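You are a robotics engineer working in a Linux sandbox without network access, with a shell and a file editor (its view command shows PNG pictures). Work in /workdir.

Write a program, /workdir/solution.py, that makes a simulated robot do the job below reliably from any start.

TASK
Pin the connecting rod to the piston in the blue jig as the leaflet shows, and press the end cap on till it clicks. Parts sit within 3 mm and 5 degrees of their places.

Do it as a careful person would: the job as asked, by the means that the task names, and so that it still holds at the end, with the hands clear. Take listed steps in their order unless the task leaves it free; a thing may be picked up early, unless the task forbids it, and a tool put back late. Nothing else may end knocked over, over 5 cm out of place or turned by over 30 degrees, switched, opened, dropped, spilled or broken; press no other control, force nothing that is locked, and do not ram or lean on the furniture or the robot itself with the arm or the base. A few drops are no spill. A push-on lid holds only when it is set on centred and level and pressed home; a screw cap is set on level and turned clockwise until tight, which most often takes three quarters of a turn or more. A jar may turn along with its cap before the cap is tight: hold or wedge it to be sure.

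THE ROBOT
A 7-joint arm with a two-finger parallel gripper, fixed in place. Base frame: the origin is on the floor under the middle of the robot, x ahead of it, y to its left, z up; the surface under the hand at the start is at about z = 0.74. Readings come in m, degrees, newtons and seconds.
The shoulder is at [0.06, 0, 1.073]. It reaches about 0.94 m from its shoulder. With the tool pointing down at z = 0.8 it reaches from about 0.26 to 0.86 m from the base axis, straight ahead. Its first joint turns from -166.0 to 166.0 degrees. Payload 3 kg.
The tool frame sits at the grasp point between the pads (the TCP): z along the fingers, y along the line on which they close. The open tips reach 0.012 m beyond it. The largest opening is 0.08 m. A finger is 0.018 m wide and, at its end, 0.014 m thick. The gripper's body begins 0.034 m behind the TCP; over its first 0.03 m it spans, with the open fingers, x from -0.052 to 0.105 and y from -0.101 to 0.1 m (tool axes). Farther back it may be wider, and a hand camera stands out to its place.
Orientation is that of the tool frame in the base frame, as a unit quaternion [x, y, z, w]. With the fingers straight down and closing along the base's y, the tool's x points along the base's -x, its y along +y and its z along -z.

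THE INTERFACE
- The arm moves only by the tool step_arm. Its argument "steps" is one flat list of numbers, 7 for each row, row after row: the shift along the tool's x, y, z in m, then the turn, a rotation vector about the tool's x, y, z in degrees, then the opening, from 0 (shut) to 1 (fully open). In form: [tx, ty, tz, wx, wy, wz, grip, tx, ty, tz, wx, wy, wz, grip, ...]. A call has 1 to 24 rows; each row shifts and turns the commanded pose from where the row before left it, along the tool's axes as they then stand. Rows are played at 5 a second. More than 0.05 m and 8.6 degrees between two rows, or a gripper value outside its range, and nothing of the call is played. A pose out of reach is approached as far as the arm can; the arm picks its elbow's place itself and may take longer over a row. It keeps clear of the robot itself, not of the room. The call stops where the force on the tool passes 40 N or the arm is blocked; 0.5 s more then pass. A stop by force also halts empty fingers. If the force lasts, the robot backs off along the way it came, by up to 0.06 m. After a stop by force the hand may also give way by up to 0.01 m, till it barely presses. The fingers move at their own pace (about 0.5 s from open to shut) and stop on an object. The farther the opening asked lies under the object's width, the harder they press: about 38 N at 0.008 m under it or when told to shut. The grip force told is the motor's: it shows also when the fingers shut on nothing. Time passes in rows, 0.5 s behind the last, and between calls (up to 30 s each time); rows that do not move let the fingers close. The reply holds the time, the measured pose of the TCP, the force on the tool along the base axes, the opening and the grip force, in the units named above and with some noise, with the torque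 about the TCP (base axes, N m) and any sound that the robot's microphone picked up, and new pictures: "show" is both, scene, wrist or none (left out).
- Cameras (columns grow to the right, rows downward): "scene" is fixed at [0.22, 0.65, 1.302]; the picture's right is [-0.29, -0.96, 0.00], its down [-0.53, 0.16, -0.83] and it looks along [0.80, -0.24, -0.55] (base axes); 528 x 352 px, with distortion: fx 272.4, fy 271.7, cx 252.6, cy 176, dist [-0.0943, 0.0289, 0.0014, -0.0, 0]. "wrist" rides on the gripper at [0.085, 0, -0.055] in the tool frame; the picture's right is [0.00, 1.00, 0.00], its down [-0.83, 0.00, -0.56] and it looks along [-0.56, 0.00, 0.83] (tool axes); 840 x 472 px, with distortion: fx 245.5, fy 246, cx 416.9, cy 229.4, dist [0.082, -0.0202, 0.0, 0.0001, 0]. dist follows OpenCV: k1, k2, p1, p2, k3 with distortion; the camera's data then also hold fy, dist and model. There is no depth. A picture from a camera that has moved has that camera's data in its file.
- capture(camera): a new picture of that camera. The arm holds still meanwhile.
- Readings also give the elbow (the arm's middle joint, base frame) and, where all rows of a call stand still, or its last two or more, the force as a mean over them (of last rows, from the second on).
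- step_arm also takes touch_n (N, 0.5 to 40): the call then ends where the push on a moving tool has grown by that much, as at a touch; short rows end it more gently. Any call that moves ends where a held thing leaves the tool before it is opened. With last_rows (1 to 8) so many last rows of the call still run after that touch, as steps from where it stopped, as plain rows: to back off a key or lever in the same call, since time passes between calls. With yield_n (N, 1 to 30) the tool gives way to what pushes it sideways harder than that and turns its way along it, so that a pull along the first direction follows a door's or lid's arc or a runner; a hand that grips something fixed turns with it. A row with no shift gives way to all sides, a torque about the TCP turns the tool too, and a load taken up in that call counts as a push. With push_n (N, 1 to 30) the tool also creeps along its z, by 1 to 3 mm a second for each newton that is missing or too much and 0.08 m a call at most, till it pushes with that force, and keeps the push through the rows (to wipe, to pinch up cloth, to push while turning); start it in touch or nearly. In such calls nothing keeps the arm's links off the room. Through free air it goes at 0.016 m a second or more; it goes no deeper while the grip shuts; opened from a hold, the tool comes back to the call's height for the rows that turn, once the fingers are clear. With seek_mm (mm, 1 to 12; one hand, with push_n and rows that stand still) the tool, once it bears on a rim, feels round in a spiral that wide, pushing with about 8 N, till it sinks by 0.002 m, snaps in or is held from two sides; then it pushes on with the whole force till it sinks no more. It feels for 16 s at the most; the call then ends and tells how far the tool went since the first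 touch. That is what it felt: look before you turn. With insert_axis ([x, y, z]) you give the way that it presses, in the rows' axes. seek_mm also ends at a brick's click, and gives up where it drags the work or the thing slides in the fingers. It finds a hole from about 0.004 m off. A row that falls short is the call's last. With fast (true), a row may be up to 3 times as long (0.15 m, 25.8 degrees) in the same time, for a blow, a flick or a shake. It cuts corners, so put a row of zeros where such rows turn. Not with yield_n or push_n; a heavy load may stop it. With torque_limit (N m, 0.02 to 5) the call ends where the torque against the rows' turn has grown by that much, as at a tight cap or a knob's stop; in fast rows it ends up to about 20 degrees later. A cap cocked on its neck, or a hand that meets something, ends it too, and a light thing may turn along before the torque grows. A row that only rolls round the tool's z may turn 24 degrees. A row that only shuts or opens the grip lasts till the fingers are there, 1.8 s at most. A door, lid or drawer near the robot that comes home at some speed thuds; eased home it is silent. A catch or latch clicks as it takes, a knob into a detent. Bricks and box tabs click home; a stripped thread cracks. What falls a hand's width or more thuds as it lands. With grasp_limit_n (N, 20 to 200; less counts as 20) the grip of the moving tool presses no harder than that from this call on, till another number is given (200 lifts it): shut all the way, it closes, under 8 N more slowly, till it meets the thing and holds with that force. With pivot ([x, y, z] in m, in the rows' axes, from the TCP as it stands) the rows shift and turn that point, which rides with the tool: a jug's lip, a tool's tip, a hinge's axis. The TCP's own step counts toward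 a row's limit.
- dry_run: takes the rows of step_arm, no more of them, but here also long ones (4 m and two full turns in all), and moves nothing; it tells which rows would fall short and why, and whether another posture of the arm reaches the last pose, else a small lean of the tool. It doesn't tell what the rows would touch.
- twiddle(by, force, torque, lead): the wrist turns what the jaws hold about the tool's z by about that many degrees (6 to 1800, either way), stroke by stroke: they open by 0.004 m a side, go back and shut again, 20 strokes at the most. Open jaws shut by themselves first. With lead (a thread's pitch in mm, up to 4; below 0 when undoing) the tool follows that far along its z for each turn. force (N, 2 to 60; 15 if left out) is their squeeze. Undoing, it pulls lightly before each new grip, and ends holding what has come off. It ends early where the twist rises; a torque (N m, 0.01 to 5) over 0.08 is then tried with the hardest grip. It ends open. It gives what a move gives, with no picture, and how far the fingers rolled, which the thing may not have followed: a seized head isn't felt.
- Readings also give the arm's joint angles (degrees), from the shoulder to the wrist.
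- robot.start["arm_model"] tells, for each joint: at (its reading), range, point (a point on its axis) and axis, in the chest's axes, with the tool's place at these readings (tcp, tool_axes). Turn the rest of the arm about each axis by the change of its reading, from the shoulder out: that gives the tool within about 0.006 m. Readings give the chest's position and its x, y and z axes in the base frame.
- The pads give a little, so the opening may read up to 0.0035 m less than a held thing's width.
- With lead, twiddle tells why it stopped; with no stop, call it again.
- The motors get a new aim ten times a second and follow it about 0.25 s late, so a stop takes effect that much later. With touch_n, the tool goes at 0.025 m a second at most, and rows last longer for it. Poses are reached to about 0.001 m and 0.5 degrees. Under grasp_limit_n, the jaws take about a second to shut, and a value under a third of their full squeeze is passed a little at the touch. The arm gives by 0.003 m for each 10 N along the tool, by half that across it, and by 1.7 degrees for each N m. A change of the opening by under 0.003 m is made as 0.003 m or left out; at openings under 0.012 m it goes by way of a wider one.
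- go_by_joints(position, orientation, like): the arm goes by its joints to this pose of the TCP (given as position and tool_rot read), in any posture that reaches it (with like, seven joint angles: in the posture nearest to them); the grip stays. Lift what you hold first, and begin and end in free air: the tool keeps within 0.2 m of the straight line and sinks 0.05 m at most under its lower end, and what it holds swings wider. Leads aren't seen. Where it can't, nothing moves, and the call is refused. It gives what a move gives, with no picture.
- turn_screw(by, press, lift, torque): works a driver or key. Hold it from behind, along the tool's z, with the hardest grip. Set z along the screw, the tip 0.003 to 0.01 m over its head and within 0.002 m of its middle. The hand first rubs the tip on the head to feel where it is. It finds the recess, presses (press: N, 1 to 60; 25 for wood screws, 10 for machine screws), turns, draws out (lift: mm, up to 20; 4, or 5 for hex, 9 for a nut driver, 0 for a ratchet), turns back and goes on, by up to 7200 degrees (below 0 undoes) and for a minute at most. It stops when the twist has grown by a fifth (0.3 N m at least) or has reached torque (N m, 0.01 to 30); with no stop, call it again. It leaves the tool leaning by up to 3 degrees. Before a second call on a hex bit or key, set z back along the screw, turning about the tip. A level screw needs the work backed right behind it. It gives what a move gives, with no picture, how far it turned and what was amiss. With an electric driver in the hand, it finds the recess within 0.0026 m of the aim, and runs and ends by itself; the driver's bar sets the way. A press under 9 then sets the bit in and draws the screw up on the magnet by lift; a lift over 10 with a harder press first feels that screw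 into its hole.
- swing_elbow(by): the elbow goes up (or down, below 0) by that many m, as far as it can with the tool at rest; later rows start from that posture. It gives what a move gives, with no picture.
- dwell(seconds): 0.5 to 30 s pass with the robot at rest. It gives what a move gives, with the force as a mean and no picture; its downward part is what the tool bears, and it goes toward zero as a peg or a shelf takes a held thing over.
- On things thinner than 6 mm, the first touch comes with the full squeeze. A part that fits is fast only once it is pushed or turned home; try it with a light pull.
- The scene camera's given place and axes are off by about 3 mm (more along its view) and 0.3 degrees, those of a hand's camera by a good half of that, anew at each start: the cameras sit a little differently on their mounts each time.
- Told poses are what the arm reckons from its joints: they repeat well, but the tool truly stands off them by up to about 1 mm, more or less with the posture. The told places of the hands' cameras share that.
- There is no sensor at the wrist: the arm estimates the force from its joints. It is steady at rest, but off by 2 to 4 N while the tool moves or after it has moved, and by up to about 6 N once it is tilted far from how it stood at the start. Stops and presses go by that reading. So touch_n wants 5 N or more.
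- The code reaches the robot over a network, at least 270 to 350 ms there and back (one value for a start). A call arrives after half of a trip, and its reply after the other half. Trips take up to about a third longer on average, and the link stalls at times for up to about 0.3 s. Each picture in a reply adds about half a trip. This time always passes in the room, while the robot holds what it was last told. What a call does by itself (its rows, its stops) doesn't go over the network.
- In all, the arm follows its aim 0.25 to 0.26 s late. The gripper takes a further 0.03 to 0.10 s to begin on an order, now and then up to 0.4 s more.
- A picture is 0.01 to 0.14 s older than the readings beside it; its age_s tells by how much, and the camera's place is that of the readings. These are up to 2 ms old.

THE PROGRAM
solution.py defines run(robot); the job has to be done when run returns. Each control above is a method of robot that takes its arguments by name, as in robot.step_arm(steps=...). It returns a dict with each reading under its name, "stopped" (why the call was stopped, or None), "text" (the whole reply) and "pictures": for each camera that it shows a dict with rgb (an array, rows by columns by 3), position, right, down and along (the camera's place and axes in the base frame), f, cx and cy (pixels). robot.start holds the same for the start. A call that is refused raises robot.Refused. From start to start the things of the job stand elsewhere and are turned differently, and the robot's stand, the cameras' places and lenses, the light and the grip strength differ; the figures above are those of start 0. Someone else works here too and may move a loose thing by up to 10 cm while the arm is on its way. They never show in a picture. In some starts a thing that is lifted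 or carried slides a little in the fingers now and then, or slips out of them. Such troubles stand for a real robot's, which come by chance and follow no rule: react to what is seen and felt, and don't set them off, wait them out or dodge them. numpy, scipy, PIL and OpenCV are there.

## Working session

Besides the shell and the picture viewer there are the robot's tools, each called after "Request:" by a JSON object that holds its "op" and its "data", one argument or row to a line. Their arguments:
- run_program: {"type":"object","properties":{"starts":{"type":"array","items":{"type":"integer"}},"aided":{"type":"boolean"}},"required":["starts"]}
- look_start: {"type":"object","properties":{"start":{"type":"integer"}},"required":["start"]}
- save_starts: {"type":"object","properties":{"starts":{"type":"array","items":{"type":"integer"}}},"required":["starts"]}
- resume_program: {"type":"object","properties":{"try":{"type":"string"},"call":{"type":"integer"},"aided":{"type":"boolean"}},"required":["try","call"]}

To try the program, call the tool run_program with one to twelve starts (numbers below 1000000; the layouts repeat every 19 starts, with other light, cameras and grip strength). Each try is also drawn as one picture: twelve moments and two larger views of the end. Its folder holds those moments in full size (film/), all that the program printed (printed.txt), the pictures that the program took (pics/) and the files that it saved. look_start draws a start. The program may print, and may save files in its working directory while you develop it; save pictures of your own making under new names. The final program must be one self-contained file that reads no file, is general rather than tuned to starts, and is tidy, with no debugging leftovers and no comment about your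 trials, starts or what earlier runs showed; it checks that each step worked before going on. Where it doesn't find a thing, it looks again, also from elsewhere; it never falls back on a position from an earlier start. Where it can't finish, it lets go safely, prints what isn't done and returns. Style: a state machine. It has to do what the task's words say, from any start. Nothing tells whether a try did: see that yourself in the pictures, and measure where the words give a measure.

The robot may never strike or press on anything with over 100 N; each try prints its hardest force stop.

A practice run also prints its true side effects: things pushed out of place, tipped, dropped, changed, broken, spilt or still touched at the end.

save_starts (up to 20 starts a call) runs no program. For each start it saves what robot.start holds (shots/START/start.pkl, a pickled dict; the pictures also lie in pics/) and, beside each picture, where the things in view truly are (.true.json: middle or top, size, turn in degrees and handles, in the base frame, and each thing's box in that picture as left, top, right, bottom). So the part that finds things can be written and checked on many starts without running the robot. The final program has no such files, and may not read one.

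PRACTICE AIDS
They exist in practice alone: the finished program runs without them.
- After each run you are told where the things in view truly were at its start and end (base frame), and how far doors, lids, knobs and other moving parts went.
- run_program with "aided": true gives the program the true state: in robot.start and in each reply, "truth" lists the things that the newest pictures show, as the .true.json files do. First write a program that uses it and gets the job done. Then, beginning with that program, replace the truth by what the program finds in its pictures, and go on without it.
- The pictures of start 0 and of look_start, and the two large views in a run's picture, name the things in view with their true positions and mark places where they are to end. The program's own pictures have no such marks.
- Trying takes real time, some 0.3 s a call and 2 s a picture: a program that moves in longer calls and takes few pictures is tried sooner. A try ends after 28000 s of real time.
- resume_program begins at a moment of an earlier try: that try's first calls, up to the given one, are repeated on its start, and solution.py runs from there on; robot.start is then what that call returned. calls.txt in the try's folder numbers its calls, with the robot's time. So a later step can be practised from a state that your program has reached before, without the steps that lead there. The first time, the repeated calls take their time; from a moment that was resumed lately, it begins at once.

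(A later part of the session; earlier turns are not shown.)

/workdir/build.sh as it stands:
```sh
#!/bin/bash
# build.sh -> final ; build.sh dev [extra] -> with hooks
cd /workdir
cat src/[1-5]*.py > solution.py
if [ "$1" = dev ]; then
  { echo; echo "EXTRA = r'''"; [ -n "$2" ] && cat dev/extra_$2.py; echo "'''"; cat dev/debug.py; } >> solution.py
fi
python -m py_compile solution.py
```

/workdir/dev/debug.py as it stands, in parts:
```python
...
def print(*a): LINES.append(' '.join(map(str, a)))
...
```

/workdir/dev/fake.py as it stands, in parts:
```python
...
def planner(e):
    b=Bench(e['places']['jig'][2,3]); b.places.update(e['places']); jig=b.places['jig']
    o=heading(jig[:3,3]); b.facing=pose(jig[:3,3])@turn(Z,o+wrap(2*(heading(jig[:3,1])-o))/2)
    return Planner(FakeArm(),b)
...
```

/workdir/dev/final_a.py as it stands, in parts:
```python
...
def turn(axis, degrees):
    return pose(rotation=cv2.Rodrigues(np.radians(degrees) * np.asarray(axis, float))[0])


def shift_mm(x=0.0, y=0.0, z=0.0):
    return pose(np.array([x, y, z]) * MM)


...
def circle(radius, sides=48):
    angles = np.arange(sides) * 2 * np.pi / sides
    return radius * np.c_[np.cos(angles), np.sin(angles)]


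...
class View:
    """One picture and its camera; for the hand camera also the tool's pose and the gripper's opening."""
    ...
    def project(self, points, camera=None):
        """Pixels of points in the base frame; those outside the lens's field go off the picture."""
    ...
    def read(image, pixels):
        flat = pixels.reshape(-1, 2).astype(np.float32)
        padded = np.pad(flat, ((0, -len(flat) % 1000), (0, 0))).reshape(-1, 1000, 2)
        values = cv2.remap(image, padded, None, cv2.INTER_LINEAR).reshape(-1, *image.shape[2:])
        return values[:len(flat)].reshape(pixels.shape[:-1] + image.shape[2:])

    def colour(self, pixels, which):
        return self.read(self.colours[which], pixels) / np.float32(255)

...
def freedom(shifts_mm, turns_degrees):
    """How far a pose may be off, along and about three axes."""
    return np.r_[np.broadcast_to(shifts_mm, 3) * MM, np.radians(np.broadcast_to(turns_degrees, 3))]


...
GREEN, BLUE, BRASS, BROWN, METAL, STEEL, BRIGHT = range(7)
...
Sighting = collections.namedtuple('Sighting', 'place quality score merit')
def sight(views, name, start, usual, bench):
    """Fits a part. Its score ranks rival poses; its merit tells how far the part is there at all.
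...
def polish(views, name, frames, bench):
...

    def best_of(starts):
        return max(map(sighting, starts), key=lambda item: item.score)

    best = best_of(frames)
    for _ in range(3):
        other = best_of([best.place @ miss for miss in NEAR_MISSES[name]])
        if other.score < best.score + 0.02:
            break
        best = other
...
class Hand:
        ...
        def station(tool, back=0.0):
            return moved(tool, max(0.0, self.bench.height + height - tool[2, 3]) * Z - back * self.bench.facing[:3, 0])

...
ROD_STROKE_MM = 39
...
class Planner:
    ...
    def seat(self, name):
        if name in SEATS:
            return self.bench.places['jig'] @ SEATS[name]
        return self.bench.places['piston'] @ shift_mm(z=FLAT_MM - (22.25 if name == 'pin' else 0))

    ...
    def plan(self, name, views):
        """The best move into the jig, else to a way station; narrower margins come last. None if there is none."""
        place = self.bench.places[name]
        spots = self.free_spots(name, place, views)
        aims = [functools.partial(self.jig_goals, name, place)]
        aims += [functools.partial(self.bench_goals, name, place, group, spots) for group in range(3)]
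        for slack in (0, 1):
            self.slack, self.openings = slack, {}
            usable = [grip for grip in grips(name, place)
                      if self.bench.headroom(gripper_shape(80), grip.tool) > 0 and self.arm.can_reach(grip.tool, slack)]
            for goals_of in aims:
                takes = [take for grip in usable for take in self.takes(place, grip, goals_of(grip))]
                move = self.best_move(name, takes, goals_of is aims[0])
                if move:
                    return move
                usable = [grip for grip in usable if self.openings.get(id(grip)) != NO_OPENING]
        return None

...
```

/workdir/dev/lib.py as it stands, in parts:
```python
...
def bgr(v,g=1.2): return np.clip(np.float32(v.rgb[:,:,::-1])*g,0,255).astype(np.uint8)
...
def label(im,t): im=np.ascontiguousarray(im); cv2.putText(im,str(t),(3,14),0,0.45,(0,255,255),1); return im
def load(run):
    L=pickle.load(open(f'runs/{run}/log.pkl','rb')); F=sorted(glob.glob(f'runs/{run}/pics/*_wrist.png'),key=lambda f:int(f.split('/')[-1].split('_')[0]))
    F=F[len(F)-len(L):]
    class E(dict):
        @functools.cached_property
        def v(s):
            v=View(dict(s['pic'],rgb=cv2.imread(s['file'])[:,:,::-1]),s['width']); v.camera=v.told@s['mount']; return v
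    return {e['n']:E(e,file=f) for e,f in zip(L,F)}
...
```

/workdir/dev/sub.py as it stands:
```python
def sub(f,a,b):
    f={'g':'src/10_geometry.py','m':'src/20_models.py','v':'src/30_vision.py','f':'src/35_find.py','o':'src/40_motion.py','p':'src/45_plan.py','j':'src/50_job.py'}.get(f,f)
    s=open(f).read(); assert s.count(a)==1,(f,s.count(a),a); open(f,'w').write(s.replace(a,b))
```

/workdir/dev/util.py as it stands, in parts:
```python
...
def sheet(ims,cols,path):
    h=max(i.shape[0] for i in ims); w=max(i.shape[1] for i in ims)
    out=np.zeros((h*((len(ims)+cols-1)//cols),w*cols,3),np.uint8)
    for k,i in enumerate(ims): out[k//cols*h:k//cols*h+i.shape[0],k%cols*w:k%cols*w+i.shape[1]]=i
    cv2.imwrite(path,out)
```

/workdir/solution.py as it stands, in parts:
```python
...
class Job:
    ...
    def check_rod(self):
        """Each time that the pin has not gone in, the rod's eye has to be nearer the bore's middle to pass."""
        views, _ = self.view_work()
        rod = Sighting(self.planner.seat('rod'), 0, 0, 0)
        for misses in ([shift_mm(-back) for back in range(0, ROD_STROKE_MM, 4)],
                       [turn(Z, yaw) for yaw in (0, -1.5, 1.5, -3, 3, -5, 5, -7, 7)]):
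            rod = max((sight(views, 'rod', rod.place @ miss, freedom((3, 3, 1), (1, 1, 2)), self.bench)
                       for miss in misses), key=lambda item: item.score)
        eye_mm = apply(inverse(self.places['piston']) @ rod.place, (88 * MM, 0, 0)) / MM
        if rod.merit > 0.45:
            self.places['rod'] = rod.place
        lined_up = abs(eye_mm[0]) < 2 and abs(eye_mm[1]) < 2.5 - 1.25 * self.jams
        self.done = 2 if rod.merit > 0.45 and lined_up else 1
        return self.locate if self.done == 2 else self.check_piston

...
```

View /workdir/pics/a.png

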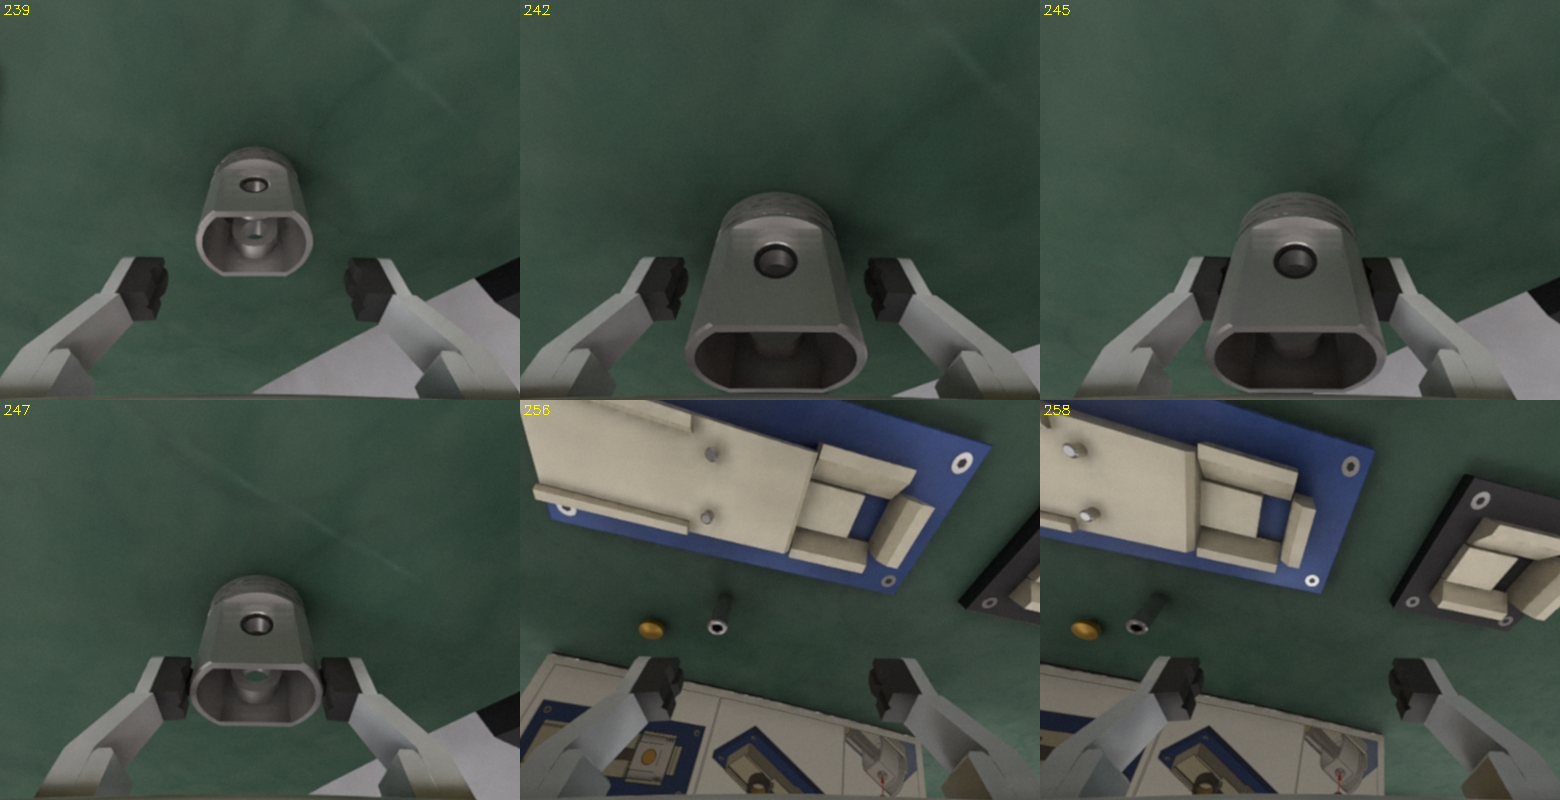

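```bash
cd /workdir && python - <<'E'
import glob,re,collections
rows=collections.defaultdict(list)
for f in sorted(glob.glob('runs/0[2-4]*/trace.txt')):
    if int(f[5:8])<26: continue
    state='';cur=[]
    for l in open(f):
        if l.startswith('['): state=l[1:l.index(':')]; cur=[]
        m=re.search(r"touch_n': (\d+)\} STOP touch \[.*?\] \[(.*?)\]",l)
        if m: cur.append(round(sum(float(x)**2 for x in m[2].split(','))**.5))
        if l.startswith('    short'):
            rows[state].append((cur,float(l.split()[1]),f[5:-10])); cur=[]
for s,r in rows.items():
    print(s,len(r),'single:',sorted(collections.Counter(c[0] for c,_,_ in r if len(c)==1).items()))
    for c,sh,f in r:
        if len(c)>1: print('    ',c,sh,f)
E
```

```text
lay_piston 50 single: []
lay_rod 61 single: []
slide_rod 59 single: []
insert_pin 58 single: []
set_cap 48 single: []
set_aside 83 single: []
```

```bash
cd /workdir && grep -h "STOP" runs/044*/trace.txt | head -5 | cut -c1-250;  python - <<'E'
import glob,re,collections
rows=collections.defaultdict(list)
for f in sorted(glob.glob('runs/0[2-4]*/trace.txt')):
    if int(f[5:8])<26: continue
    state='';cur=[]
    for l in open(f):
        if l.startswith('['): state=l[1:l.index(':')]; cur=[]
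        m=re.search(r"touch_n': ([\d.]+)\} STOP .*? \[.*?\] \[(.*?)\]",l)
        if m: cur.append(round(sum(float(x)**2 for x in m[2].split(','))**.5))
        if l.startswith('    short'):
            rows[state].append((cur,float(l.split()[1]),f[5:-10])); cur=[]
for s,r in rows.items():
    print(s,len(r),'single:',sorted(collections.Counter(c[0] for c,_,_ in r if len(c)==1).items()))
    for c,sh,f in r:
        if len(c)>1: print('    ',c,sh,f)
E
```

```text
    #45 t=357.8 {'touch_n': 9} STOP stopped in row 12: touch [0.585, 0.1797, 0.8204] [0.2, 0.2, 2.9] 0.0129 
    #46 t=359.4 {'touch_n': 9} STOP stopped in row 4: touch [0.585, 0.1797, 0.8204] [0.0, 0.0, 3.1] 0.0129 
    #47 t=361.0 {'touch_n': 9} STOP stopped in row 4: touch [0.585, 0.1797, 0.8204] [-0.3, 0.9, 3.5] 0.0129 
    #49 t=365.9 {} STOP stopped in row 12: the held thing left the tool; the commanded pose is now the measured one [0.4027, 0.3224, 0.8021] [1.4, 0.8, -0.1] 0.0 
    #81 t=418.8 {'touch_n': 9} STOP stopped in row 11: touch [0.5849, 0.1788, 0.8225] [-0.1, 0.7, 2.4] 0.0131 
lay_piston 50 single: [(1, 6), (2, 8), (3, 2), (4, 4), (5, 1)]
     [2, 1] 1.08 026_start32
     [3, 4, 4] 1.57 035_start68
     [1, 1, 1] 8.38 038_start74
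     [2, 2, 3, 2, 2] 4.16 038_start75
lay_rod 61 single: [(0, 3), (1, 8), (2, 6), (3, 7), (4, 2)]
     [1, 1] 0.9 031_start60
     [2, 3] 0.3 031_start62
     [1, 2] 1.65 031_start64
slide_rod 59 single: [(0, 1), (1, 8), (2, 15), (3, 9), (4, 3)]
     [2, 2] 9.01 026_start31
     [4, 2, 1, 1] -1.44 026_start31
     [2, 1, 1] -1.31 026_start32
     [2, 1, 3] 19.23 026_start33
     [3, 4, 2] -1.22 026_start34
     [1, 1, 0] 28.53 027_start39
     [2, 2, 3] 29.65 027_start40
     [1, 2, 4, 3] 28.72 035_start69
insert_pin 58 single: [(3, 1)]
     [1, 2, 2] 15.21 030_start56
     [2, 3, 2] 15.57 030_start57
     [1, 2] -4.48 030_start58
     [3, 3, 4] 3.13 044_start281502
     [3, 2, 2] 4.64 044_start281502
     [3, 3, 2] 2.91 044_start281502
     [2, 3, 3] 3.08 044_start281502
     [3, 3, 3] 3.0 044_start281502
     [2, 2, 2] 3.06 044_start281502
     [4, 2, 2] 3.06 044_start281502
set_cap 48 single: [(1, 1), (2, 1)]
set_aside 83 single: [(0, 1), (1, 8), (2, 20), (3, 24), (4, 9), (5, 1), (6, 1)]
     [2, 1] 1.23 026_start31
     [2, 2] 2.03 026_start33
     [1, 1] 9.91 026_start33
     [4, 5] 0.13 027_start38
     [2, 1, 2] 8.93 029_start48
     [2, 1, 2] 6.04 030_start57
     [1, 1, 1] 12.2 030_start57
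     [6, 5, 6] 2.83 031_start60
     [4, 4, 4] 2.86 035_start68
     [3, 3, 4] 1.28 035_start68
     [5, 5, 5] 2.35 035_start69
     [1, 2, 2] 1.46 035_start70
     [6, 6, 6] 1.31 035_start70
     [2, 1, 2] 2.66 038_start74
     [1, 2, 1, 2] 8.57 038_start76
     [1, 2, 1] 8.87 038_start79
     [1, 2, 2] 2.75 044_start281502
     [2, 1, 1] 1.57 044_start281502
```

```bash
cd /workdir && cat > dev/x.py <<'E'
exec(open('dev/sub.py').read())
sub('j',"""        rod = Sighting(self.planner.seat('rod'), 0, 0, 0)
        for misses in ([shift_mm(-back) for back in range(0, ROD_STROKE_MM, 4)],
                       [turn(Z, yaw) for yaw in (0, -1.5, 1.5, -3, 3, -5, 5, -7, 7)]):
            rod = max((sight(views, 'rod', rod.place @ miss, freedom((3, 3, 1), (1, 1, 2)), self.bench)
                       for miss in misses), key=lambda item: item.score)
        eye_mm""","""
        def best_of(starts):
            return max((sight(views, 'rod', start, freedom((3, 3, 1), (1, 1, 2)), self.bench) for start in starts),
                       key=lambda item: item.score)

        rough = best_of(self.planner.seat('rod') @ shift_mm(-back) for back in range(0, ROD_STROKE_MM, 4))
        rod = best_of(rough.place @ turn(Z, yaw) for yaw in (0, -1.5, 1.5, -3, 3, -5, 5, -7, 7))
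        eye_mm""")
sub('j','''"""Each time that the pin has not gone in, the rod's eye has to be nearer the bore's middle to pass."""''','''"""The rod's eye has to lie under the piston's bore; the more exactly, the more often the pin has jammed."""''')
sub('p','''        """The best move into the jig, else to a way station; narrower margins come last. None if there is none."""
''','''        """The best move into the jig, else to a way station; narrower margins come last. None if there is none.

        A pose from which the part can only be carried elsewhere is a dead end, and is not used as a way station.
        """
''')
E
python dev/x.py && ./build.sh && awk 'length>120' src/*.py; cp solution.py dev/final_b.py; diff dev/final_a.py dev/final_b.py
```

```text
1238c1238
<         groups = [[(PISTON_LYING @ turn(Y, pitch), 4 * abs(pitch)) for pitch in (0, 5, -5)],
---
>         groups = [[(PISTON_LYING @ turn(Y, pitch), 4 * abs(pitch)) for pitch in (0, 5, -5, 15, -15, 25, -25, 35)],
1255c1255
<         self.slack, self.openings, self.shoves = 0, {}, []
---
>         self.slack, self.openings, self.shoves, self.dead_ends = 0, {}, [], []
1285c1285,1287
<                     yield aimed(rest, hold, spot, self.arm.bearing(spot) + yaw), cost + abs(yaw - 90) / 3
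---
>                     goal = aimed(rest, hold, spot, self.arm.bearing(spot) + yaw)
>                     if not any(gap(goal, old) < 0.02 and turn_gap(goal, old) < 30 for old in self.dead_ends):
>                         yield goal, cost + abs(yaw - 90) / 3
1344c1346,1349
<         """The best move into the jig, else to a way station; narrower margins come last. None if there is none."""
---
>         """The best move into the jig, else to a way station; narrower margins come last. None if there is none.
> 
>         A pose from which the part can only be carried elsewhere is a dead end, and is not used as a way station.
>         """
1353a1359,1360
>                 if goals_of is aims[-1]:
>                     self.dead_ends.append(place)
1419c1426
<         self.done = 0
---
>         self.done, self.jams = 0, 0
1745a1753
>         self.jams = 0
1754c1762,1763
<         if short > 2.5:
---
>         self.jams = self.jams + 1 if short > 2.5 else 0
>         if self.jams:
1808a1818
>         """The rod's eye has to lie under the piston's bore; the more exactly, the more often the pin has jammed."""
1810,1812c1820,1826
<         starts = [self.planner.seat('rod') @ shift_mm(-back) for back in range(0, ROD_STROKE_MM, 4)]
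<         rod = max((sight(views, 'rod', start, freedom((3, 3, 1), (1, 1, 2)), self.bench) for start in starts),
<                   key=lambda item: item.score)
---
> 
>         def best_of(starts):
>             return max((sight(views, 'rod', start, freedom((3, 3, 1), (1, 1, 2)), self.bench) for start in starts),
>                        key=lambda item: item.score)
> 
>         rough = best_of(self.planner.seat('rod') @ shift_mm(-back) for back in range(0, ROD_STROKE_MM, 4))
>         rod = best_of(rough.place @ turn(Z, yaw) for yaw in (0, -1.5, 1.5, -3, 3, -5, 5, -7, 7))
1816c1830,1831
<         self.done = 2 if rod.merit > 0.45 and abs(eye_mm[0]) < 2 and abs(eye_mm[1]) < 2.5 else 1
---
>         lined_up = abs(eye_mm[0]) < 2 and abs(eye_mm[1]) < 2.5 - 1.25 * self.jams
>         self.done = 2 if rod.merit > 0.45 and lined_up else 1
```

Request:
{"op": "run_program", "data": {
  "starts": [200,201,202,203,204,205]
}}

```text
start 200: the program ran to its end; ended at 576 s after 277 calls; force stops 0; side effects: none; picture: runs/047_start200/film.png
truly, at the start (base frame, m): piston middle [0.022, 0.792, 0.767], turned 75.0 degrees; connecting rod middle [0.114, 0.75, 0.748], turned 51.0 degrees; piston pin middle [0.269, 0.695, 0.758], turned -98.0 degrees; end cap middle [0.407, 0.447, 0.745], turned -44.0 degrees
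truly, at the end (base frame, m): piston middle [0.215, 0.636, 0.78], turned 0.0 degrees; connecting rod middle [0.268, 0.635, 0.779], turned 0.0 degrees; end cap middle [0.22, 0.636, 0.802], turned -13.0 degrees; leaflet middle [0.162, 0.968, 0.873], turned 0.0 degrees
set_aside: a move was cut short (stopped in row 4: the held thing left the tool; the commanded pose is now the measured one)
set_aside: there is no free way
lay_rod: a move was cut short (stopped in row 24: the held thing left the tool; the commanded pose is now the measured one)
Done: the rod is pinned to the piston and the end cap is home.

start 201: the program ran to its end; ended at 390 s after 178 calls; force stops 0; side effects: none; picture: runs/047_start201/film.png
truly, at the start (base frame, m): piston middle [0.772, 0.266, 0.765], turned 24.0 degrees; connecting rod middle [0.704, 0.047, 0.748], turned -30.0 degrees; piston pin middle [0.46, -0.038, 0.758], turned 27.0 degrees; end cap middle [0.452, 0.188, 0.745], turned -35.0 degrees
truly, at the end (base frame, m): piston middle [0.585, 0.235, 0.78], turned -89.0 degrees; connecting rod middle [0.585, 0.182, 0.779], turned -90.0 degrees; end cap middle [0.585, 0.23, 0.803], turned -49.0 degrees; leaflet middle [0.933, 0.203, 0.873], turned -91.0 degrees
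lift: a move was cut short (stopped in row 5: the held thing left the tool; the commanded pose is now the measured one)
Done: the rod is pinned to the piston and the end cap is home.

start 202: the program ran to its end; ended at 1053 s after 462 calls; force stops 0; side effects: none; picture: runs/047_start202/film.png
truly, at the start (base frame, m): piston middle [0.514, 0.133, 0.772], turned -23.0 degrees; connecting rod middle [0.752, 0.031, 0.748], turned 60.0 degrees; piston pin middle [0.511, 0.009, 0.758], turned -165.0 degrees; end cap middle [0.485, -0.057, 0.745], turned -50.0 degrees
truly, at the end (base frame, m): piston middle [0.585, 0.185, 0.78], turned -91.0 degrees; connecting rod middle [0.585, 0.132, 0.779], turned -90.0 degrees; end cap middle [0.585, 0.18, 0.802], turned -5.0 degrees; leaflet middle [0.917, 0.106, 0.873], turned -89.0 degrees
lay_piston: a move was cut short (stopped in row 9: the held thing left the tool; the commanded pose is now the measured one)
lay_rod: a move was cut short (stopped in row 4: the held thing left the tool; the commanded pose is now the measured one)
lay_rod: the rod sits too badly in the fingers
set_aside: a move was cut short (stopped in row 12: the held thing left the tool; the commanded pose is now the measured one)
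insert_pin: a move was cut short (stopped in row 14: the held thing left the tool; the commanded pose is now the measured one)
lift: a move was cut short (stopped in row 5: the held thing left the tool; the commanded pose is now the measured one)
lift: a move was cut short (stopped in row 5: the held thing left the tool; the commanded pose is now the measured one)
lift: a move was cut short (stopped in row 5: the held thing left the tool; the commanded pose is now the measured one)
set_aside: a move was cut short (stopped in row 7: the held thing left the tool; the commanded pose is now the measured one)
Done: the rod is pinned to the piston and the end cap is home.

start 203: the program ran to its end; ended at 738 s after 351 calls; force stops 0; side effects: none; picture: runs/047_start203/film.png
truly, at the start (base frame, m): piston middle [0.484, 0.171, 0.765], turned 144.0 degrees; connecting rod middle [0.715, 0.204, 0.748], turned -37.0 degrees; piston pin middle [0.485, -0.057, 0.758], turned -61.0 degrees
truly, at the end (base frame, m): piston middle [0.585, 0.185, 0.78], turned -90.0 degrees; connecting rod middle [0.585, 0.132, 0.779], turned -90.0 degrees; end cap middle [0.586, 0.18, 0.803], turned 120.0 degrees; leaflet middle [0.894, 0.193, 0.873], turned -92.0 degrees
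insert_pin: a move was cut short (stopped in row 6: the held thing left the tool; the commanded pose is now the measured one)
insert_pin: a move was cut short (stopped in row 5: the held thing left the tool; the commanded pose is now the measured one)
set_aside: a move was cut short (stopped in row 10: the held thing left the tool; the commanded pose is now the measured one)
set_aside: a move was cut short (stopped in row 12: the held thing left the tool; the commanded pose is now the measured one)
lift: a move was cut short (stopped in row 5: the held thing left the tool; the commanded pose is now the measured one)
set_aside: a move was cut short (stopped in row 24: the held thing left the tool; the commanded pose is now the measured one)
Done: the rod is pinned to the piston and the end cap is home.

start 204: the program ran to its end; ended at 294 s after 152 calls; force stops 0; side effects: none; picture: runs/047_start204/film.png
truly, at the start (base frame, m): piston middle [0.531, 0.392, 0.765], turned 105.0 degrees; connecting rod middle [0.51, -0.115, 0.748], turned -32.0 degrees; piston pin middle [0.634, -0.152, 0.758], turned 179.0 degrees; end cap middle [0.767, -0.006, 0.745], turned -91.0 degrees
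truly, at the end (base frame, m): piston middle [0.635, 0.185, 0.78], turned -91.0 degrees; connecting rod middle [0.635, 0.132, 0.779], turned -90.0 degrees; end cap middle [0.635, 0.18, 0.802], turned -76.0 degrees; leaflet middle [0.967, 0.209, 0.873], turned -89.0 degrees
Done: the rod is pinned to the piston and the end cap is home.

start 205: the program ran to its end; ended at 308 s after 152 calls; force stops 0; side effects: none; picture: runs/047_start205/film.png
truly, at the start (base frame, m): piston middle [0.595, 0.358, 0.765], turned 179.0 degrees; connecting rod middle [0.795, 0.187, 0.748], turned 155.0 degrees; piston pin middle [0.532, 0.061, 0.758], turned -158.0 degrees; end cap middle [0.647, -0.191, 0.745], turned -25.0 degrees
truly, at the end (base frame, m): piston middle [0.685, 0.135, 0.78], turned -90.0 degrees; connecting rod middle [0.685, 0.082, 0.779], turned -90.0 degrees; end cap middle [0.685, 0.13, 0.802], turned 5.0 degrees; leaflet middle [1.002, 0.083, 0.873], turned -92.0 degrees
Done: the rod is pinned to the piston and the end cap is home.
```

Request:
{"op": "run_program", "data": {
  "starts": [206,207,208,209,210,211]
}}

```text
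start 206: the program ran to its end; ended at 316 s after 151 calls; force stops 0; side effects: none; picture: runs/048_start206/film.png
truly, at the start (base frame, m): piston middle [0.487, 0.211, 0.765], turned -136.0 degrees; connecting rod middle [0.711, 0.193, 0.748], turned -151.0 degrees; piston pin middle [0.638, -0.055, 0.758], turned 59.0 degrees; end cap middle [0.68, 0.048, 0.745], turned 21.0 degrees
truly, at the end (base frame, m): piston middle [0.585, 0.185, 0.78], turned -90.0 degrees; connecting rod middle [0.585, 0.132, 0.779], turned -90.0 degrees; end cap middle [0.585, 0.18, 0.802], turned 6.0 degrees; leaflet middle [0.904, 0.199, 0.873], turned -93.0 degrees
Done: the rod is pinned to the piston and the end cap is home.

start 207: the program ran to its end; ended at 389 s after 188 calls; force stops 0; side effects: none; picture: runs/048_start207/film.png
truly, at the start (base frame, m): piston middle [0.712, 0.178, 0.765], turned 36.0 degrees; connecting rod middle [0.686, 0.006, 0.748], turned 100.0 degrees; piston pin middle [0.485, 0.083, 0.758], turned 137.0 degrees; end cap middle [0.498, 0.195, 0.745], turned -30.0 degrees
truly, at the end (base frame, m): piston middle [0.585, 0.185, 0.78], turned -90.0 degrees; connecting rod middle [0.585, 0.132, 0.779], turned -90.0 degrees; end cap middle [0.585, 0.18, 0.803], turned -91.0 degrees; leaflet middle [0.86, 0.179, 0.873], turned -91.0 degrees
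Done: the rod is pinned to the piston and the end cap is home.

start 208: the program ran to its end; ended at 298 s after 148 calls; force stops 0; side effects: none; picture: runs/048_start208/film.png
truly, at the start (base frame, m): piston middle [0.666, 0.084, 0.765], turned -87.0 degrees; connecting rod middle [0.705, 0.224, 0.748], turned -17.0 degrees; piston pin middle [0.417, 0.208, 0.758], turned -121.0 degrees; end cap middle [0.481, 0.097, 0.745], turned -60.0 degrees
truly, at the end (base frame, m): piston middle [0.585, 0.234, 0.78], turned -90.0 degrees; connecting rod middle [0.585, 0.181, 0.779], turned -90.0 degrees; end cap middle [0.585, 0.229, 0.802], turned -45.0 degrees; leaflet middle [0.89, 0.269, 0.873], turned -89.0 degrees
Done: the rod is pinned to the piston and the end cap is home.

start 209: the program ran to its end; ended at 506 s after 247 calls; force stops 0; side effects: none; picture: runs/048_start209/film.png
truly, at the start (base frame, m): piston middle [0.784, 0.013, 0.765], turned -116.0 degrees; connecting rod middle [0.721, 0.332, 0.748], turned 179.0 degrees; piston pin middle [0.725, 0.266, 0.758], turned -45.0 degrees; end cap middle [0.574, 0.256, 0.745], turned 92.0 degrees
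truly, at the end (base frame, m): piston middle [0.635, 0.235, 0.78], turned -90.0 degrees; connecting rod middle [0.635, 0.182, 0.779], turned -90.0 degrees; end cap middle [0.635, 0.23, 0.802], turned -177.0 degrees; leaflet middle [0.905, 0.285, 0.873], turned -90.0 degrees
Done: the rod is pinned to the piston and the end cap is home.

start 210: the program ran to its end; ended at 467 s after 214 calls; force stops 0; side effects: none; picture: runs/048_start210/film.png
truly, at the start (base frame, m): piston middle [0.036, 0.62, 0.771], turned 81.0 degrees; connecting rod middle [0.201, 0.773, 0.748], turned 60.0 degrees; piston pin middle [0.072, 0.766, 0.758], turned -62.0 degrees; end cap middle [0.136, 0.563, 0.745], turned -89.0 degrees
truly, at the end (base frame, m): piston middle [-0.035, 0.685, 0.78], turned 0.0 degrees; connecting rod middle [0.018, 0.685, 0.779], turned 0.0 degrees; end cap middle [-0.03, 0.685, 0.802], turned -78.0 degrees; leaflet middle [0.07, 0.961, 0.873], turned 0.0 degrees
lay_rod: a move was cut short (stopped in row 4: the held thing left the tool; the commanded pose is now the measured one)
lift: a move was cut short (stopped in row 5: the held thing left the tool; the commanded pose is now the measured one)
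Done: the rod is pinned to the piston and the end cap is home.

start 211: the program ran to its end; ended at 341 s after 167 calls; force stops 0; side effects: none; picture: runs/048_start211/film.png
truly, at the start (base frame, m): piston middle [0.739, 0.503, 0.765], turned -24.0 degrees; connecting rod middle [0.746, 0.226, 0.748], turned -85.0 degrees; piston pin middle [0.427, 0.056, 0.758], turned -147.0 degrees; end cap middle [0.455, 0.269, 0.745], turned 112.0 degrees
truly, at the end (base frame, m): piston middle [0.635, 0.285, 0.78], turned -89.0 degrees; connecting rod middle [0.635, 0.232, 0.779], turned -90.0 degrees; end cap middle [0.635, 0.28, 0.803], turned 101.0 degrees; leaflet middle [0.916, 0.271, 0.873], turned -96.0 degrees
Done: the rod is pinned to the piston and the end cap is home.
```

Request:
{"op": "run_program", "data": {
  "starts": [212,213,214,215,216,217]
}}

```text
start 212: the program ran to its end; ended at 314 s after 153 calls; force stops 0; side effects: none; picture: runs/049_start212/film.png
truly, at the start (base frame, m): piston middle [0.781, 0.231, 0.765], turned 43.0 degrees; connecting rod middle [0.735, -0.081, 0.748], turned 35.0 degrees; piston pin middle [0.507, 0.232, 0.758], turned -16.0 degrees; end cap middle [0.52, -0.054, 0.745], turned -79.0 degrees
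truly, at the end (base frame, m): piston middle [0.636, 0.185, 0.78], turned -90.0 degrees; connecting rod middle [0.635, 0.132, 0.779], turned -90.0 degrees; end cap middle [0.635, 0.18, 0.803], turned -49.0 degrees; leaflet middle [0.947, 0.119, 0.873], turned -94.0 degrees
Done: the rod is pinned to the piston and the end cap is home.

start 213: the program ran to its end; ended at 318 s after 155 calls; force stops 0; side effects: none; picture: runs/049_start213/film.png
truly, at the start (base frame, m): piston middle [0.432, 0.192, 0.765], turned 61.0 degrees; connecting rod middle [0.436, 0.113, 0.748], turned -8.0 degrees; piston pin middle [0.681, 0.102, 0.758], turned -16.0 degrees; end cap middle [0.674, -0.165, 0.745], turned -61.0 degrees
truly, at the end (base frame, m): piston middle [0.585, 0.085, 0.78], turned -90.0 degrees; connecting rod middle [0.585, 0.031, 0.779], turned -90.0 degrees; end cap middle [0.585, 0.08, 0.803], turned -31.0 degrees; leaflet middle [0.921, 0.023, 0.873], turned -93.0 degrees
Done: the rod is pinned to the piston and the end cap is home.

start 214: the program ran to its end; ended at 307 s after 151 calls; force stops 0; side effects: none; picture: runs/049_start214/film.png
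truly, at the start (base frame, m): piston middle [0.738, 0.239, 0.765], turned -18.0 degrees; connecting rod middle [0.429, 0.115, 0.748], turned 142.0 degrees; piston pin middle [0.476, -0.001, 0.758], turned -50.0 degrees; end cap middle [0.415, -0.08, 0.745], turned 172.0 degrees
truly, at the end (base frame, m): piston middle [0.586, 0.185, 0.78], turned -90.0 degrees; connecting rod middle [0.585, 0.132, 0.779], turned -90.0 degrees; end cap middle [0.586, 0.18, 0.802], turned -158.0 degrees; leaflet middle [0.884, 0.222, 0.873], turned -87.0 degrees
Done: the rod is pinned to the piston and the end cap is home.

start 215: the program ran to its end; ended at 311 s after 154 calls; force stops 0; side effects: none; picture: runs/049_start215/film.png
truly, at the start (base frame, m): piston middle [0.709, 0.147, 0.765], turned 4.0 degrees; connecting rod middle [0.388, -0.091, 0.748], turned -172.0 degrees; piston pin middle [0.679, 0.074, 0.758], turned -14.0 degrees
truly, at the end (base frame, m): piston middle [0.586, 0.135, 0.78], turned -90.0 degrees; connecting rod middle [0.585, 0.082, 0.779], turned -90.0 degrees; end cap middle [0.586, 0.13, 0.803], turned -137.0 degrees; leaflet middle [0.899, 0.124, 0.873], turned -98.0 degrees
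Done: the rod is pinned to the piston and the end cap is home.

start 216: the program ran to its end; ended at 307 s after 154 calls; force stops 0; side effects: none; picture: runs/049_start216/film.png
truly, at the start (base frame, m): piston middle [0.797, 0.158, 0.765], turned -96.0 degrees; connecting rod middle [0.71, -0.133, 0.748], turned -46.0 degrees; piston pin middle [0.747, 0.015, 0.758], turned 22.0 degrees; end cap middle [0.454, 0.156, 0.745], turned 171.0 degrees
truly, at the end (base frame, m): piston middle [0.636, 0.235, 0.78], turned -90.0 degrees; connecting rod middle [0.635, 0.182, 0.779], turned -90.0 degrees; end cap middle [0.635, 0.23, 0.803], turned 171.0 degrees; leaflet middle [0.962, 0.207, 0.873], turned -89.0 degrees
Done: the rod is pinned to the piston and the end cap is home.

start 217: the program ran to its end; ended at 345 s after 173 calls; force stops 0; side effects: none; picture: runs/049_start217/film.png
truly, at the start (base frame, m): piston middle [0.781, 0.096, 0.765], turned 49.0 degrees; connecting rod middle [0.854, -0.042, 0.748], turned -42.0 degrees; piston pin middle [0.768, 0.205, 0.758], turned -89.0 degrees; end cap middle [0.755, 0.129, 0.745], turned 155.0 degrees
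truly, at the end (base frame, m): piston middle [0.685, 0.185, 0.78], turned -90.0 degrees; connecting rod middle [0.685, 0.132, 0.779], turned -90.0 degrees; end cap middle [0.685, 0.18, 0.802], turned 112.0 degrees; leaflet middle [1.031, 0.128, 0.873], turned -92.0 degrees
Done: the rod is pinned to the piston and the end cap is home.
```

```bash
cd /workdir && cat dev/verify.py
```

```text
exec(open('dev/lib.py').read())
import json
ends=dict(a.split('=') for a in sys.argv[1:]); ims=[]
for run,xy in ends.items():
    mouth=np.r_[np.array(xy.split(','),float)/1000,0.801]
    F=sorted(glob.glob(f'runs/{run}/pics/*_wrist.png'),key=lambda f:int(f.split('/')[-1].split('_')[0]))
    def view(f):
        j=json.load(open(f[:-3]+'json')); j=j.get('camera',j) if isinstance(j.get('camera'),dict) else j
        j.setdefault('f',j.get('fx')); return View(dict(j,rgb=cv2.imread(f)[:,:,::-1]))
    def crop(v,half):
        u,w=v.project(mouth).round().astype(int); im=cv2.copyMakeBorder(bgr(v),200,200,200,200,0)
        return cv2.resize(im[w+200-half:w+200+half,u+200-half:u+200+half],(200,200),interpolation=cv2.INTER_CUBIC)
    last=view(F[-1]); before=None
    for f in F[::-1]:
        v=view(f); d=v.eye-mouth
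        if np.linalg.norm(d)<0.14 and d[2]>0.105 and np.linalg.norm(d[:2])<0.08 and v.colour(v.project(mouth+np.c_[circle(0.008,12),np.zeros(12)]),BRASS).mean()<0.1: before=v; break
    ims+=[label(crop(before,45),run[4:]+' pin'),label(crop(last,80),'end')]
sheet(ims,6,'pics/a.png')
```

```bash
cd /workdir && cat > dev/verify.py <<'E'
exec(open('dev/lib.py').read())
import json
ends=dict(a.split('=') for a in sys.argv[1:]); ims=[]
for run,xy in ends.items():
    mouth=np.r_[np.array(xy.split(','),float)/1000,0.801]
    F=sorted(glob.glob(f'runs/{run}/pics/*_wrist.png'),key=lambda f:int(f.split('/')[-1].split('_')[0]))
    def view(f):
        j=json.load(open(f[:-3]+'json')); j=j.get('camera',j) if isinstance(j.get('camera'),dict) else j
        j.setdefault('f',j.get('fx')); return View(dict(j,rgb=cv2.imread(f)[:,:,::-1]))
    def crop(v,half):
        u,w=v.project(mouth).round().astype(int); im=cv2.copyMakeBorder(bgr(v),200,200,200,200,0)
        return cv2.resize(im[w+200-half:w+200+half,u+200-half:u+200+half],(200,200),interpolation=cv2.INTER_CUBIC)
    last=view(F[-1]); before=None
    for f in F[-3::-1]:
        v=view(f)
        if np.linalg.norm(v.eye-last.eye)<0.012 and v.colour(v.project(mouth+np.c_[circle(0.008,12),np.zeros(12)]),BRASS).mean()<0.1: before=v; break
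    ims+=[label(crop(before,35),run[4:]+' pin'),label(crop(last,80),'end')]
sheet(ims,6,'pics/a.png')
E
python dev/verify.py 047_start200=220,636 047_start201=585,230 047_start202=585,180 047_start203=586,180 047_start204=635,180 047_start205=685,130 048_start206=585,180 048_start207=585,180 048_start208=585,229 048_start209=635,230 048_start210=-30,685 048_start211=635,280 049_start212=635,180 049_start213=585,80 049_start214=586,180 049_start215=586,130 049_start216=635,230 049_start217=685,180
```

```text
(no output)
```

View /workdir/pics/a.png

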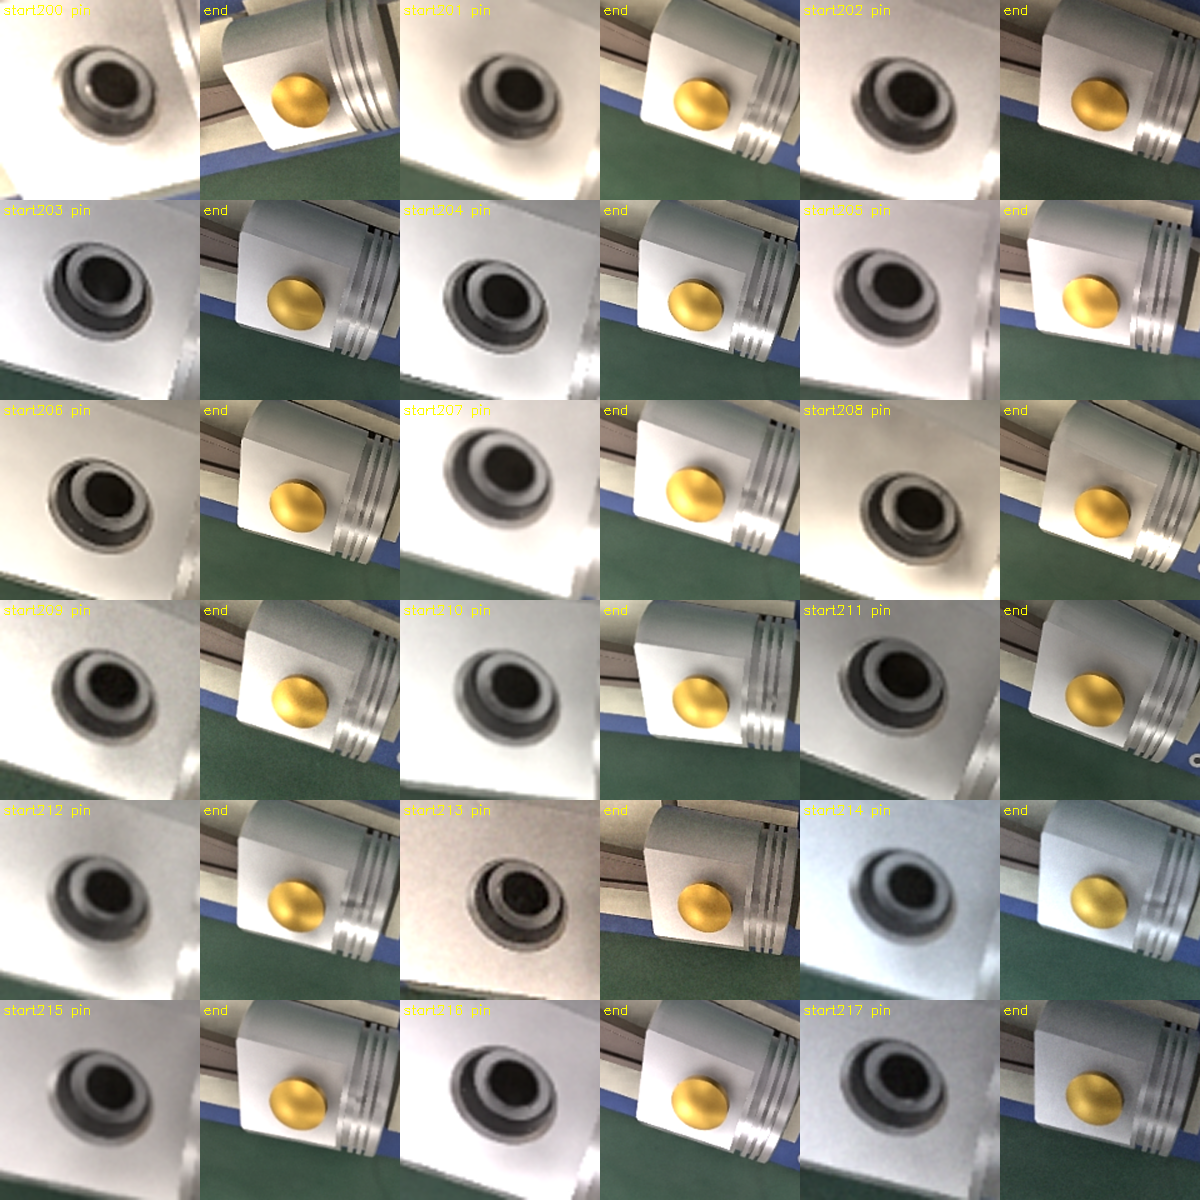

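Request:
{"op": "run_program", "data": {
  "starts": [218,7331,90417,123457,246810,333331]
}}

```text
start 218: the program ran to its end; ended at 612 s after 288 calls; force stops 0; side effects: none; picture: runs/050_start218/film.png
truly, at the start (base frame, m): piston middle [0.53, 0.153, 0.765], turned 68.0 degrees; connecting rod middle [0.741, 0.039, 0.748], turned -175.0 degrees; piston pin middle [0.754, 0.12, 0.758], turned 16.0 degrees; end cap middle [0.831, 0.306, 0.745], turned -117.0 degrees
truly, at the end (base frame, m): piston middle [0.636, 0.235, 0.78], turned -90.0 degrees; connecting rod middle [0.635, 0.182, 0.779], turned -90.0 degrees; end cap middle [0.635, 0.23, 0.803], turned 122.0 degrees; leaflet middle [0.969, 0.235, 0.873], turned -91.0 degrees
lay_piston: a move was cut short (stopped in row 12: the held thing left the tool; the commanded pose is now the measured one)
lay_rod: a move was cut short (stopped in row 5: the held thing left the tool; the commanded pose is now the measured one)
Done: the rod is pinned to the piston and the end cap is home.

start 7331: the program ran to its end; ended at 307 s after 155 calls; force stops 0; side effects: none; picture: runs/050_start7331/film.png
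truly, at the start (base frame, m): piston middle [0.487, 0.211, 0.765], turned -136.0 degrees; connecting rod middle [0.711, 0.193, 0.748], turned -151.0 degrees; piston pin middle [0.638, -0.055, 0.758], turned 59.0 degrees; end cap middle [0.68, 0.048, 0.745], turned 21.0 degrees
truly, at the end (base frame, m): piston middle [0.586, 0.185, 0.78], turned -90.0 degrees; connecting rod middle [0.585, 0.132, 0.779], turned -90.0 degrees; end cap middle [0.586, 0.18, 0.803], turned 6.0 degrees; leaflet middle [0.904, 0.199, 0.873], turned -93.0 degrees
Done: the rod is pinned to the piston and the end cap is home.

start 90417: the program ran to its end; ended at 615 s after 319 calls; force stops 0; side effects: none; picture: runs/050_start90417/film.png
truly, at the start (base frame, m): piston middle [0.595, 0.358, 0.765], turned 179.0 degrees; connecting rod middle [0.795, 0.187, 0.748], turned 155.0 degrees; piston pin middle [0.532, 0.061, 0.758], turned -158.0 degrees; end cap middle [0.647, -0.191, 0.745], turned -25.0 degrees
truly, at the end (base frame, m): piston middle [0.686, 0.135, 0.78], turned -90.0 degrees; connecting rod middle [0.685, 0.082, 0.779], turned -90.0 degrees; end cap middle [0.686, 0.13, 0.802], turned 8.0 degrees; leaflet middle [1.002, 0.083, 0.873], turned -92.0 degrees
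lay_piston: a move was cut short (stopped in row 8: the held thing left the tool; the commanded pose is now the measured one)
lay_piston: a move was cut short (stopped in row 17: the held thing left the tool; the commanded pose is now the measured one)
lift: a move was cut short (stopped in row 5: the held thing left the tool; the commanded pose is now the measured one)
set_aside: a move was cut short (stopped in row 13: the held thing left the tool; the commanded pose is now the measured one)
set_aside: a move was cut short (stopped in row 17: the held thing left the tool; the commanded pose is now the measured one)
Done: the rod is pinned to the piston and the end cap is home.

start 123457: the program ran to its end; ended at 409 s after 212 calls; force stops 0; side effects: none; picture: runs/050_start123457/film.png
truly, at the start (base frame, m): piston middle [0.531, 0.392, 0.765], turned 105.0 degrees; connecting rod middle [0.51, -0.115, 0.748], turned -32.0 degrees; piston pin middle [0.634, -0.152, 0.758], turned 179.0 degrees
truly, at the end (base frame, m): piston middle [0.636, 0.185, 0.78], turned -90.0 degrees; connecting rod middle [0.635, 0.132, 0.779], turned -90.0 degrees; end cap middle [0.636, 0.18, 0.802], turned -85.0 degrees; leaflet middle [0.967, 0.209, 0.873], turned -89.0 degrees
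lay_piston: a move was cut short (stopped in row 19: the held thing left the tool; the commanded pose is now the measured one)
Done: the rod is pinned to the piston and the end cap is home.

start 246810: the program ran to its end; ended at 516 s after 260 calls; force stops 0; side effects: none; picture: runs/050_start246810/film.png
truly, at the start (base frame, m): piston middle [0.784, 0.013, 0.765], turned -116.0 degrees; connecting rod middle [0.721, 0.332, 0.748], turned 179.0 degrees; piston pin middle [0.725, 0.266, 0.758], turned -45.0 degrees; end cap middle [0.574, 0.256, 0.745], turned 92.0 degrees
truly, at the end (base frame, m): piston middle [0.635, 0.235, 0.78], turned -90.0 degrees; connecting rod middle [0.635, 0.182, 0.779], turned -91.0 degrees; end cap middle [0.636, 0.23, 0.803], turned 2.0 degrees; leaflet middle [0.905, 0.285, 0.873], turned -90.0 degrees
set_aside: a move was cut short (stopped in row 20: the held thing left the tool; the commanded pose is now the measured one)
lay_rod: a move was cut short (stopped in row 24: the held thing left the tool; the commanded pose is now the measured one)
lift: a move was cut short (stopped in row 5: the held thing left the tool; the commanded pose is now the measured one)
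Done: the rod is pinned to the piston and the end cap is home.

start 333331: the program ran to its end; ended at 332 s after 159 calls; force stops 0; side effects: none; picture: runs/050_start333331/film.png
truly, at the start (base frame, m): piston middle [0.531, 0.392, 0.765], turned 105.0 degrees; connecting rod middle [0.51, -0.115, 0.748], turned -32.0 degrees; piston pin middle [0.634, -0.152, 0.758], turned 179.0 degrees; end cap middle [0.767, -0.006, 0.745], turned -91.0 degrees
truly, at the end (base frame, m): piston middle [0.635, 0.185, 0.78], turned -90.0 degrees; connecting rod middle [0.635, 0.132, 0.779], turned -90.0 degrees; end cap middle [0.635, 0.18, 0.802], turned -75.0 degrees; leaflet middle [0.967, 0.209, 0.873], turned -89.0 degrees
Done: the rod is pinned to the piston and the end cap is home.
```

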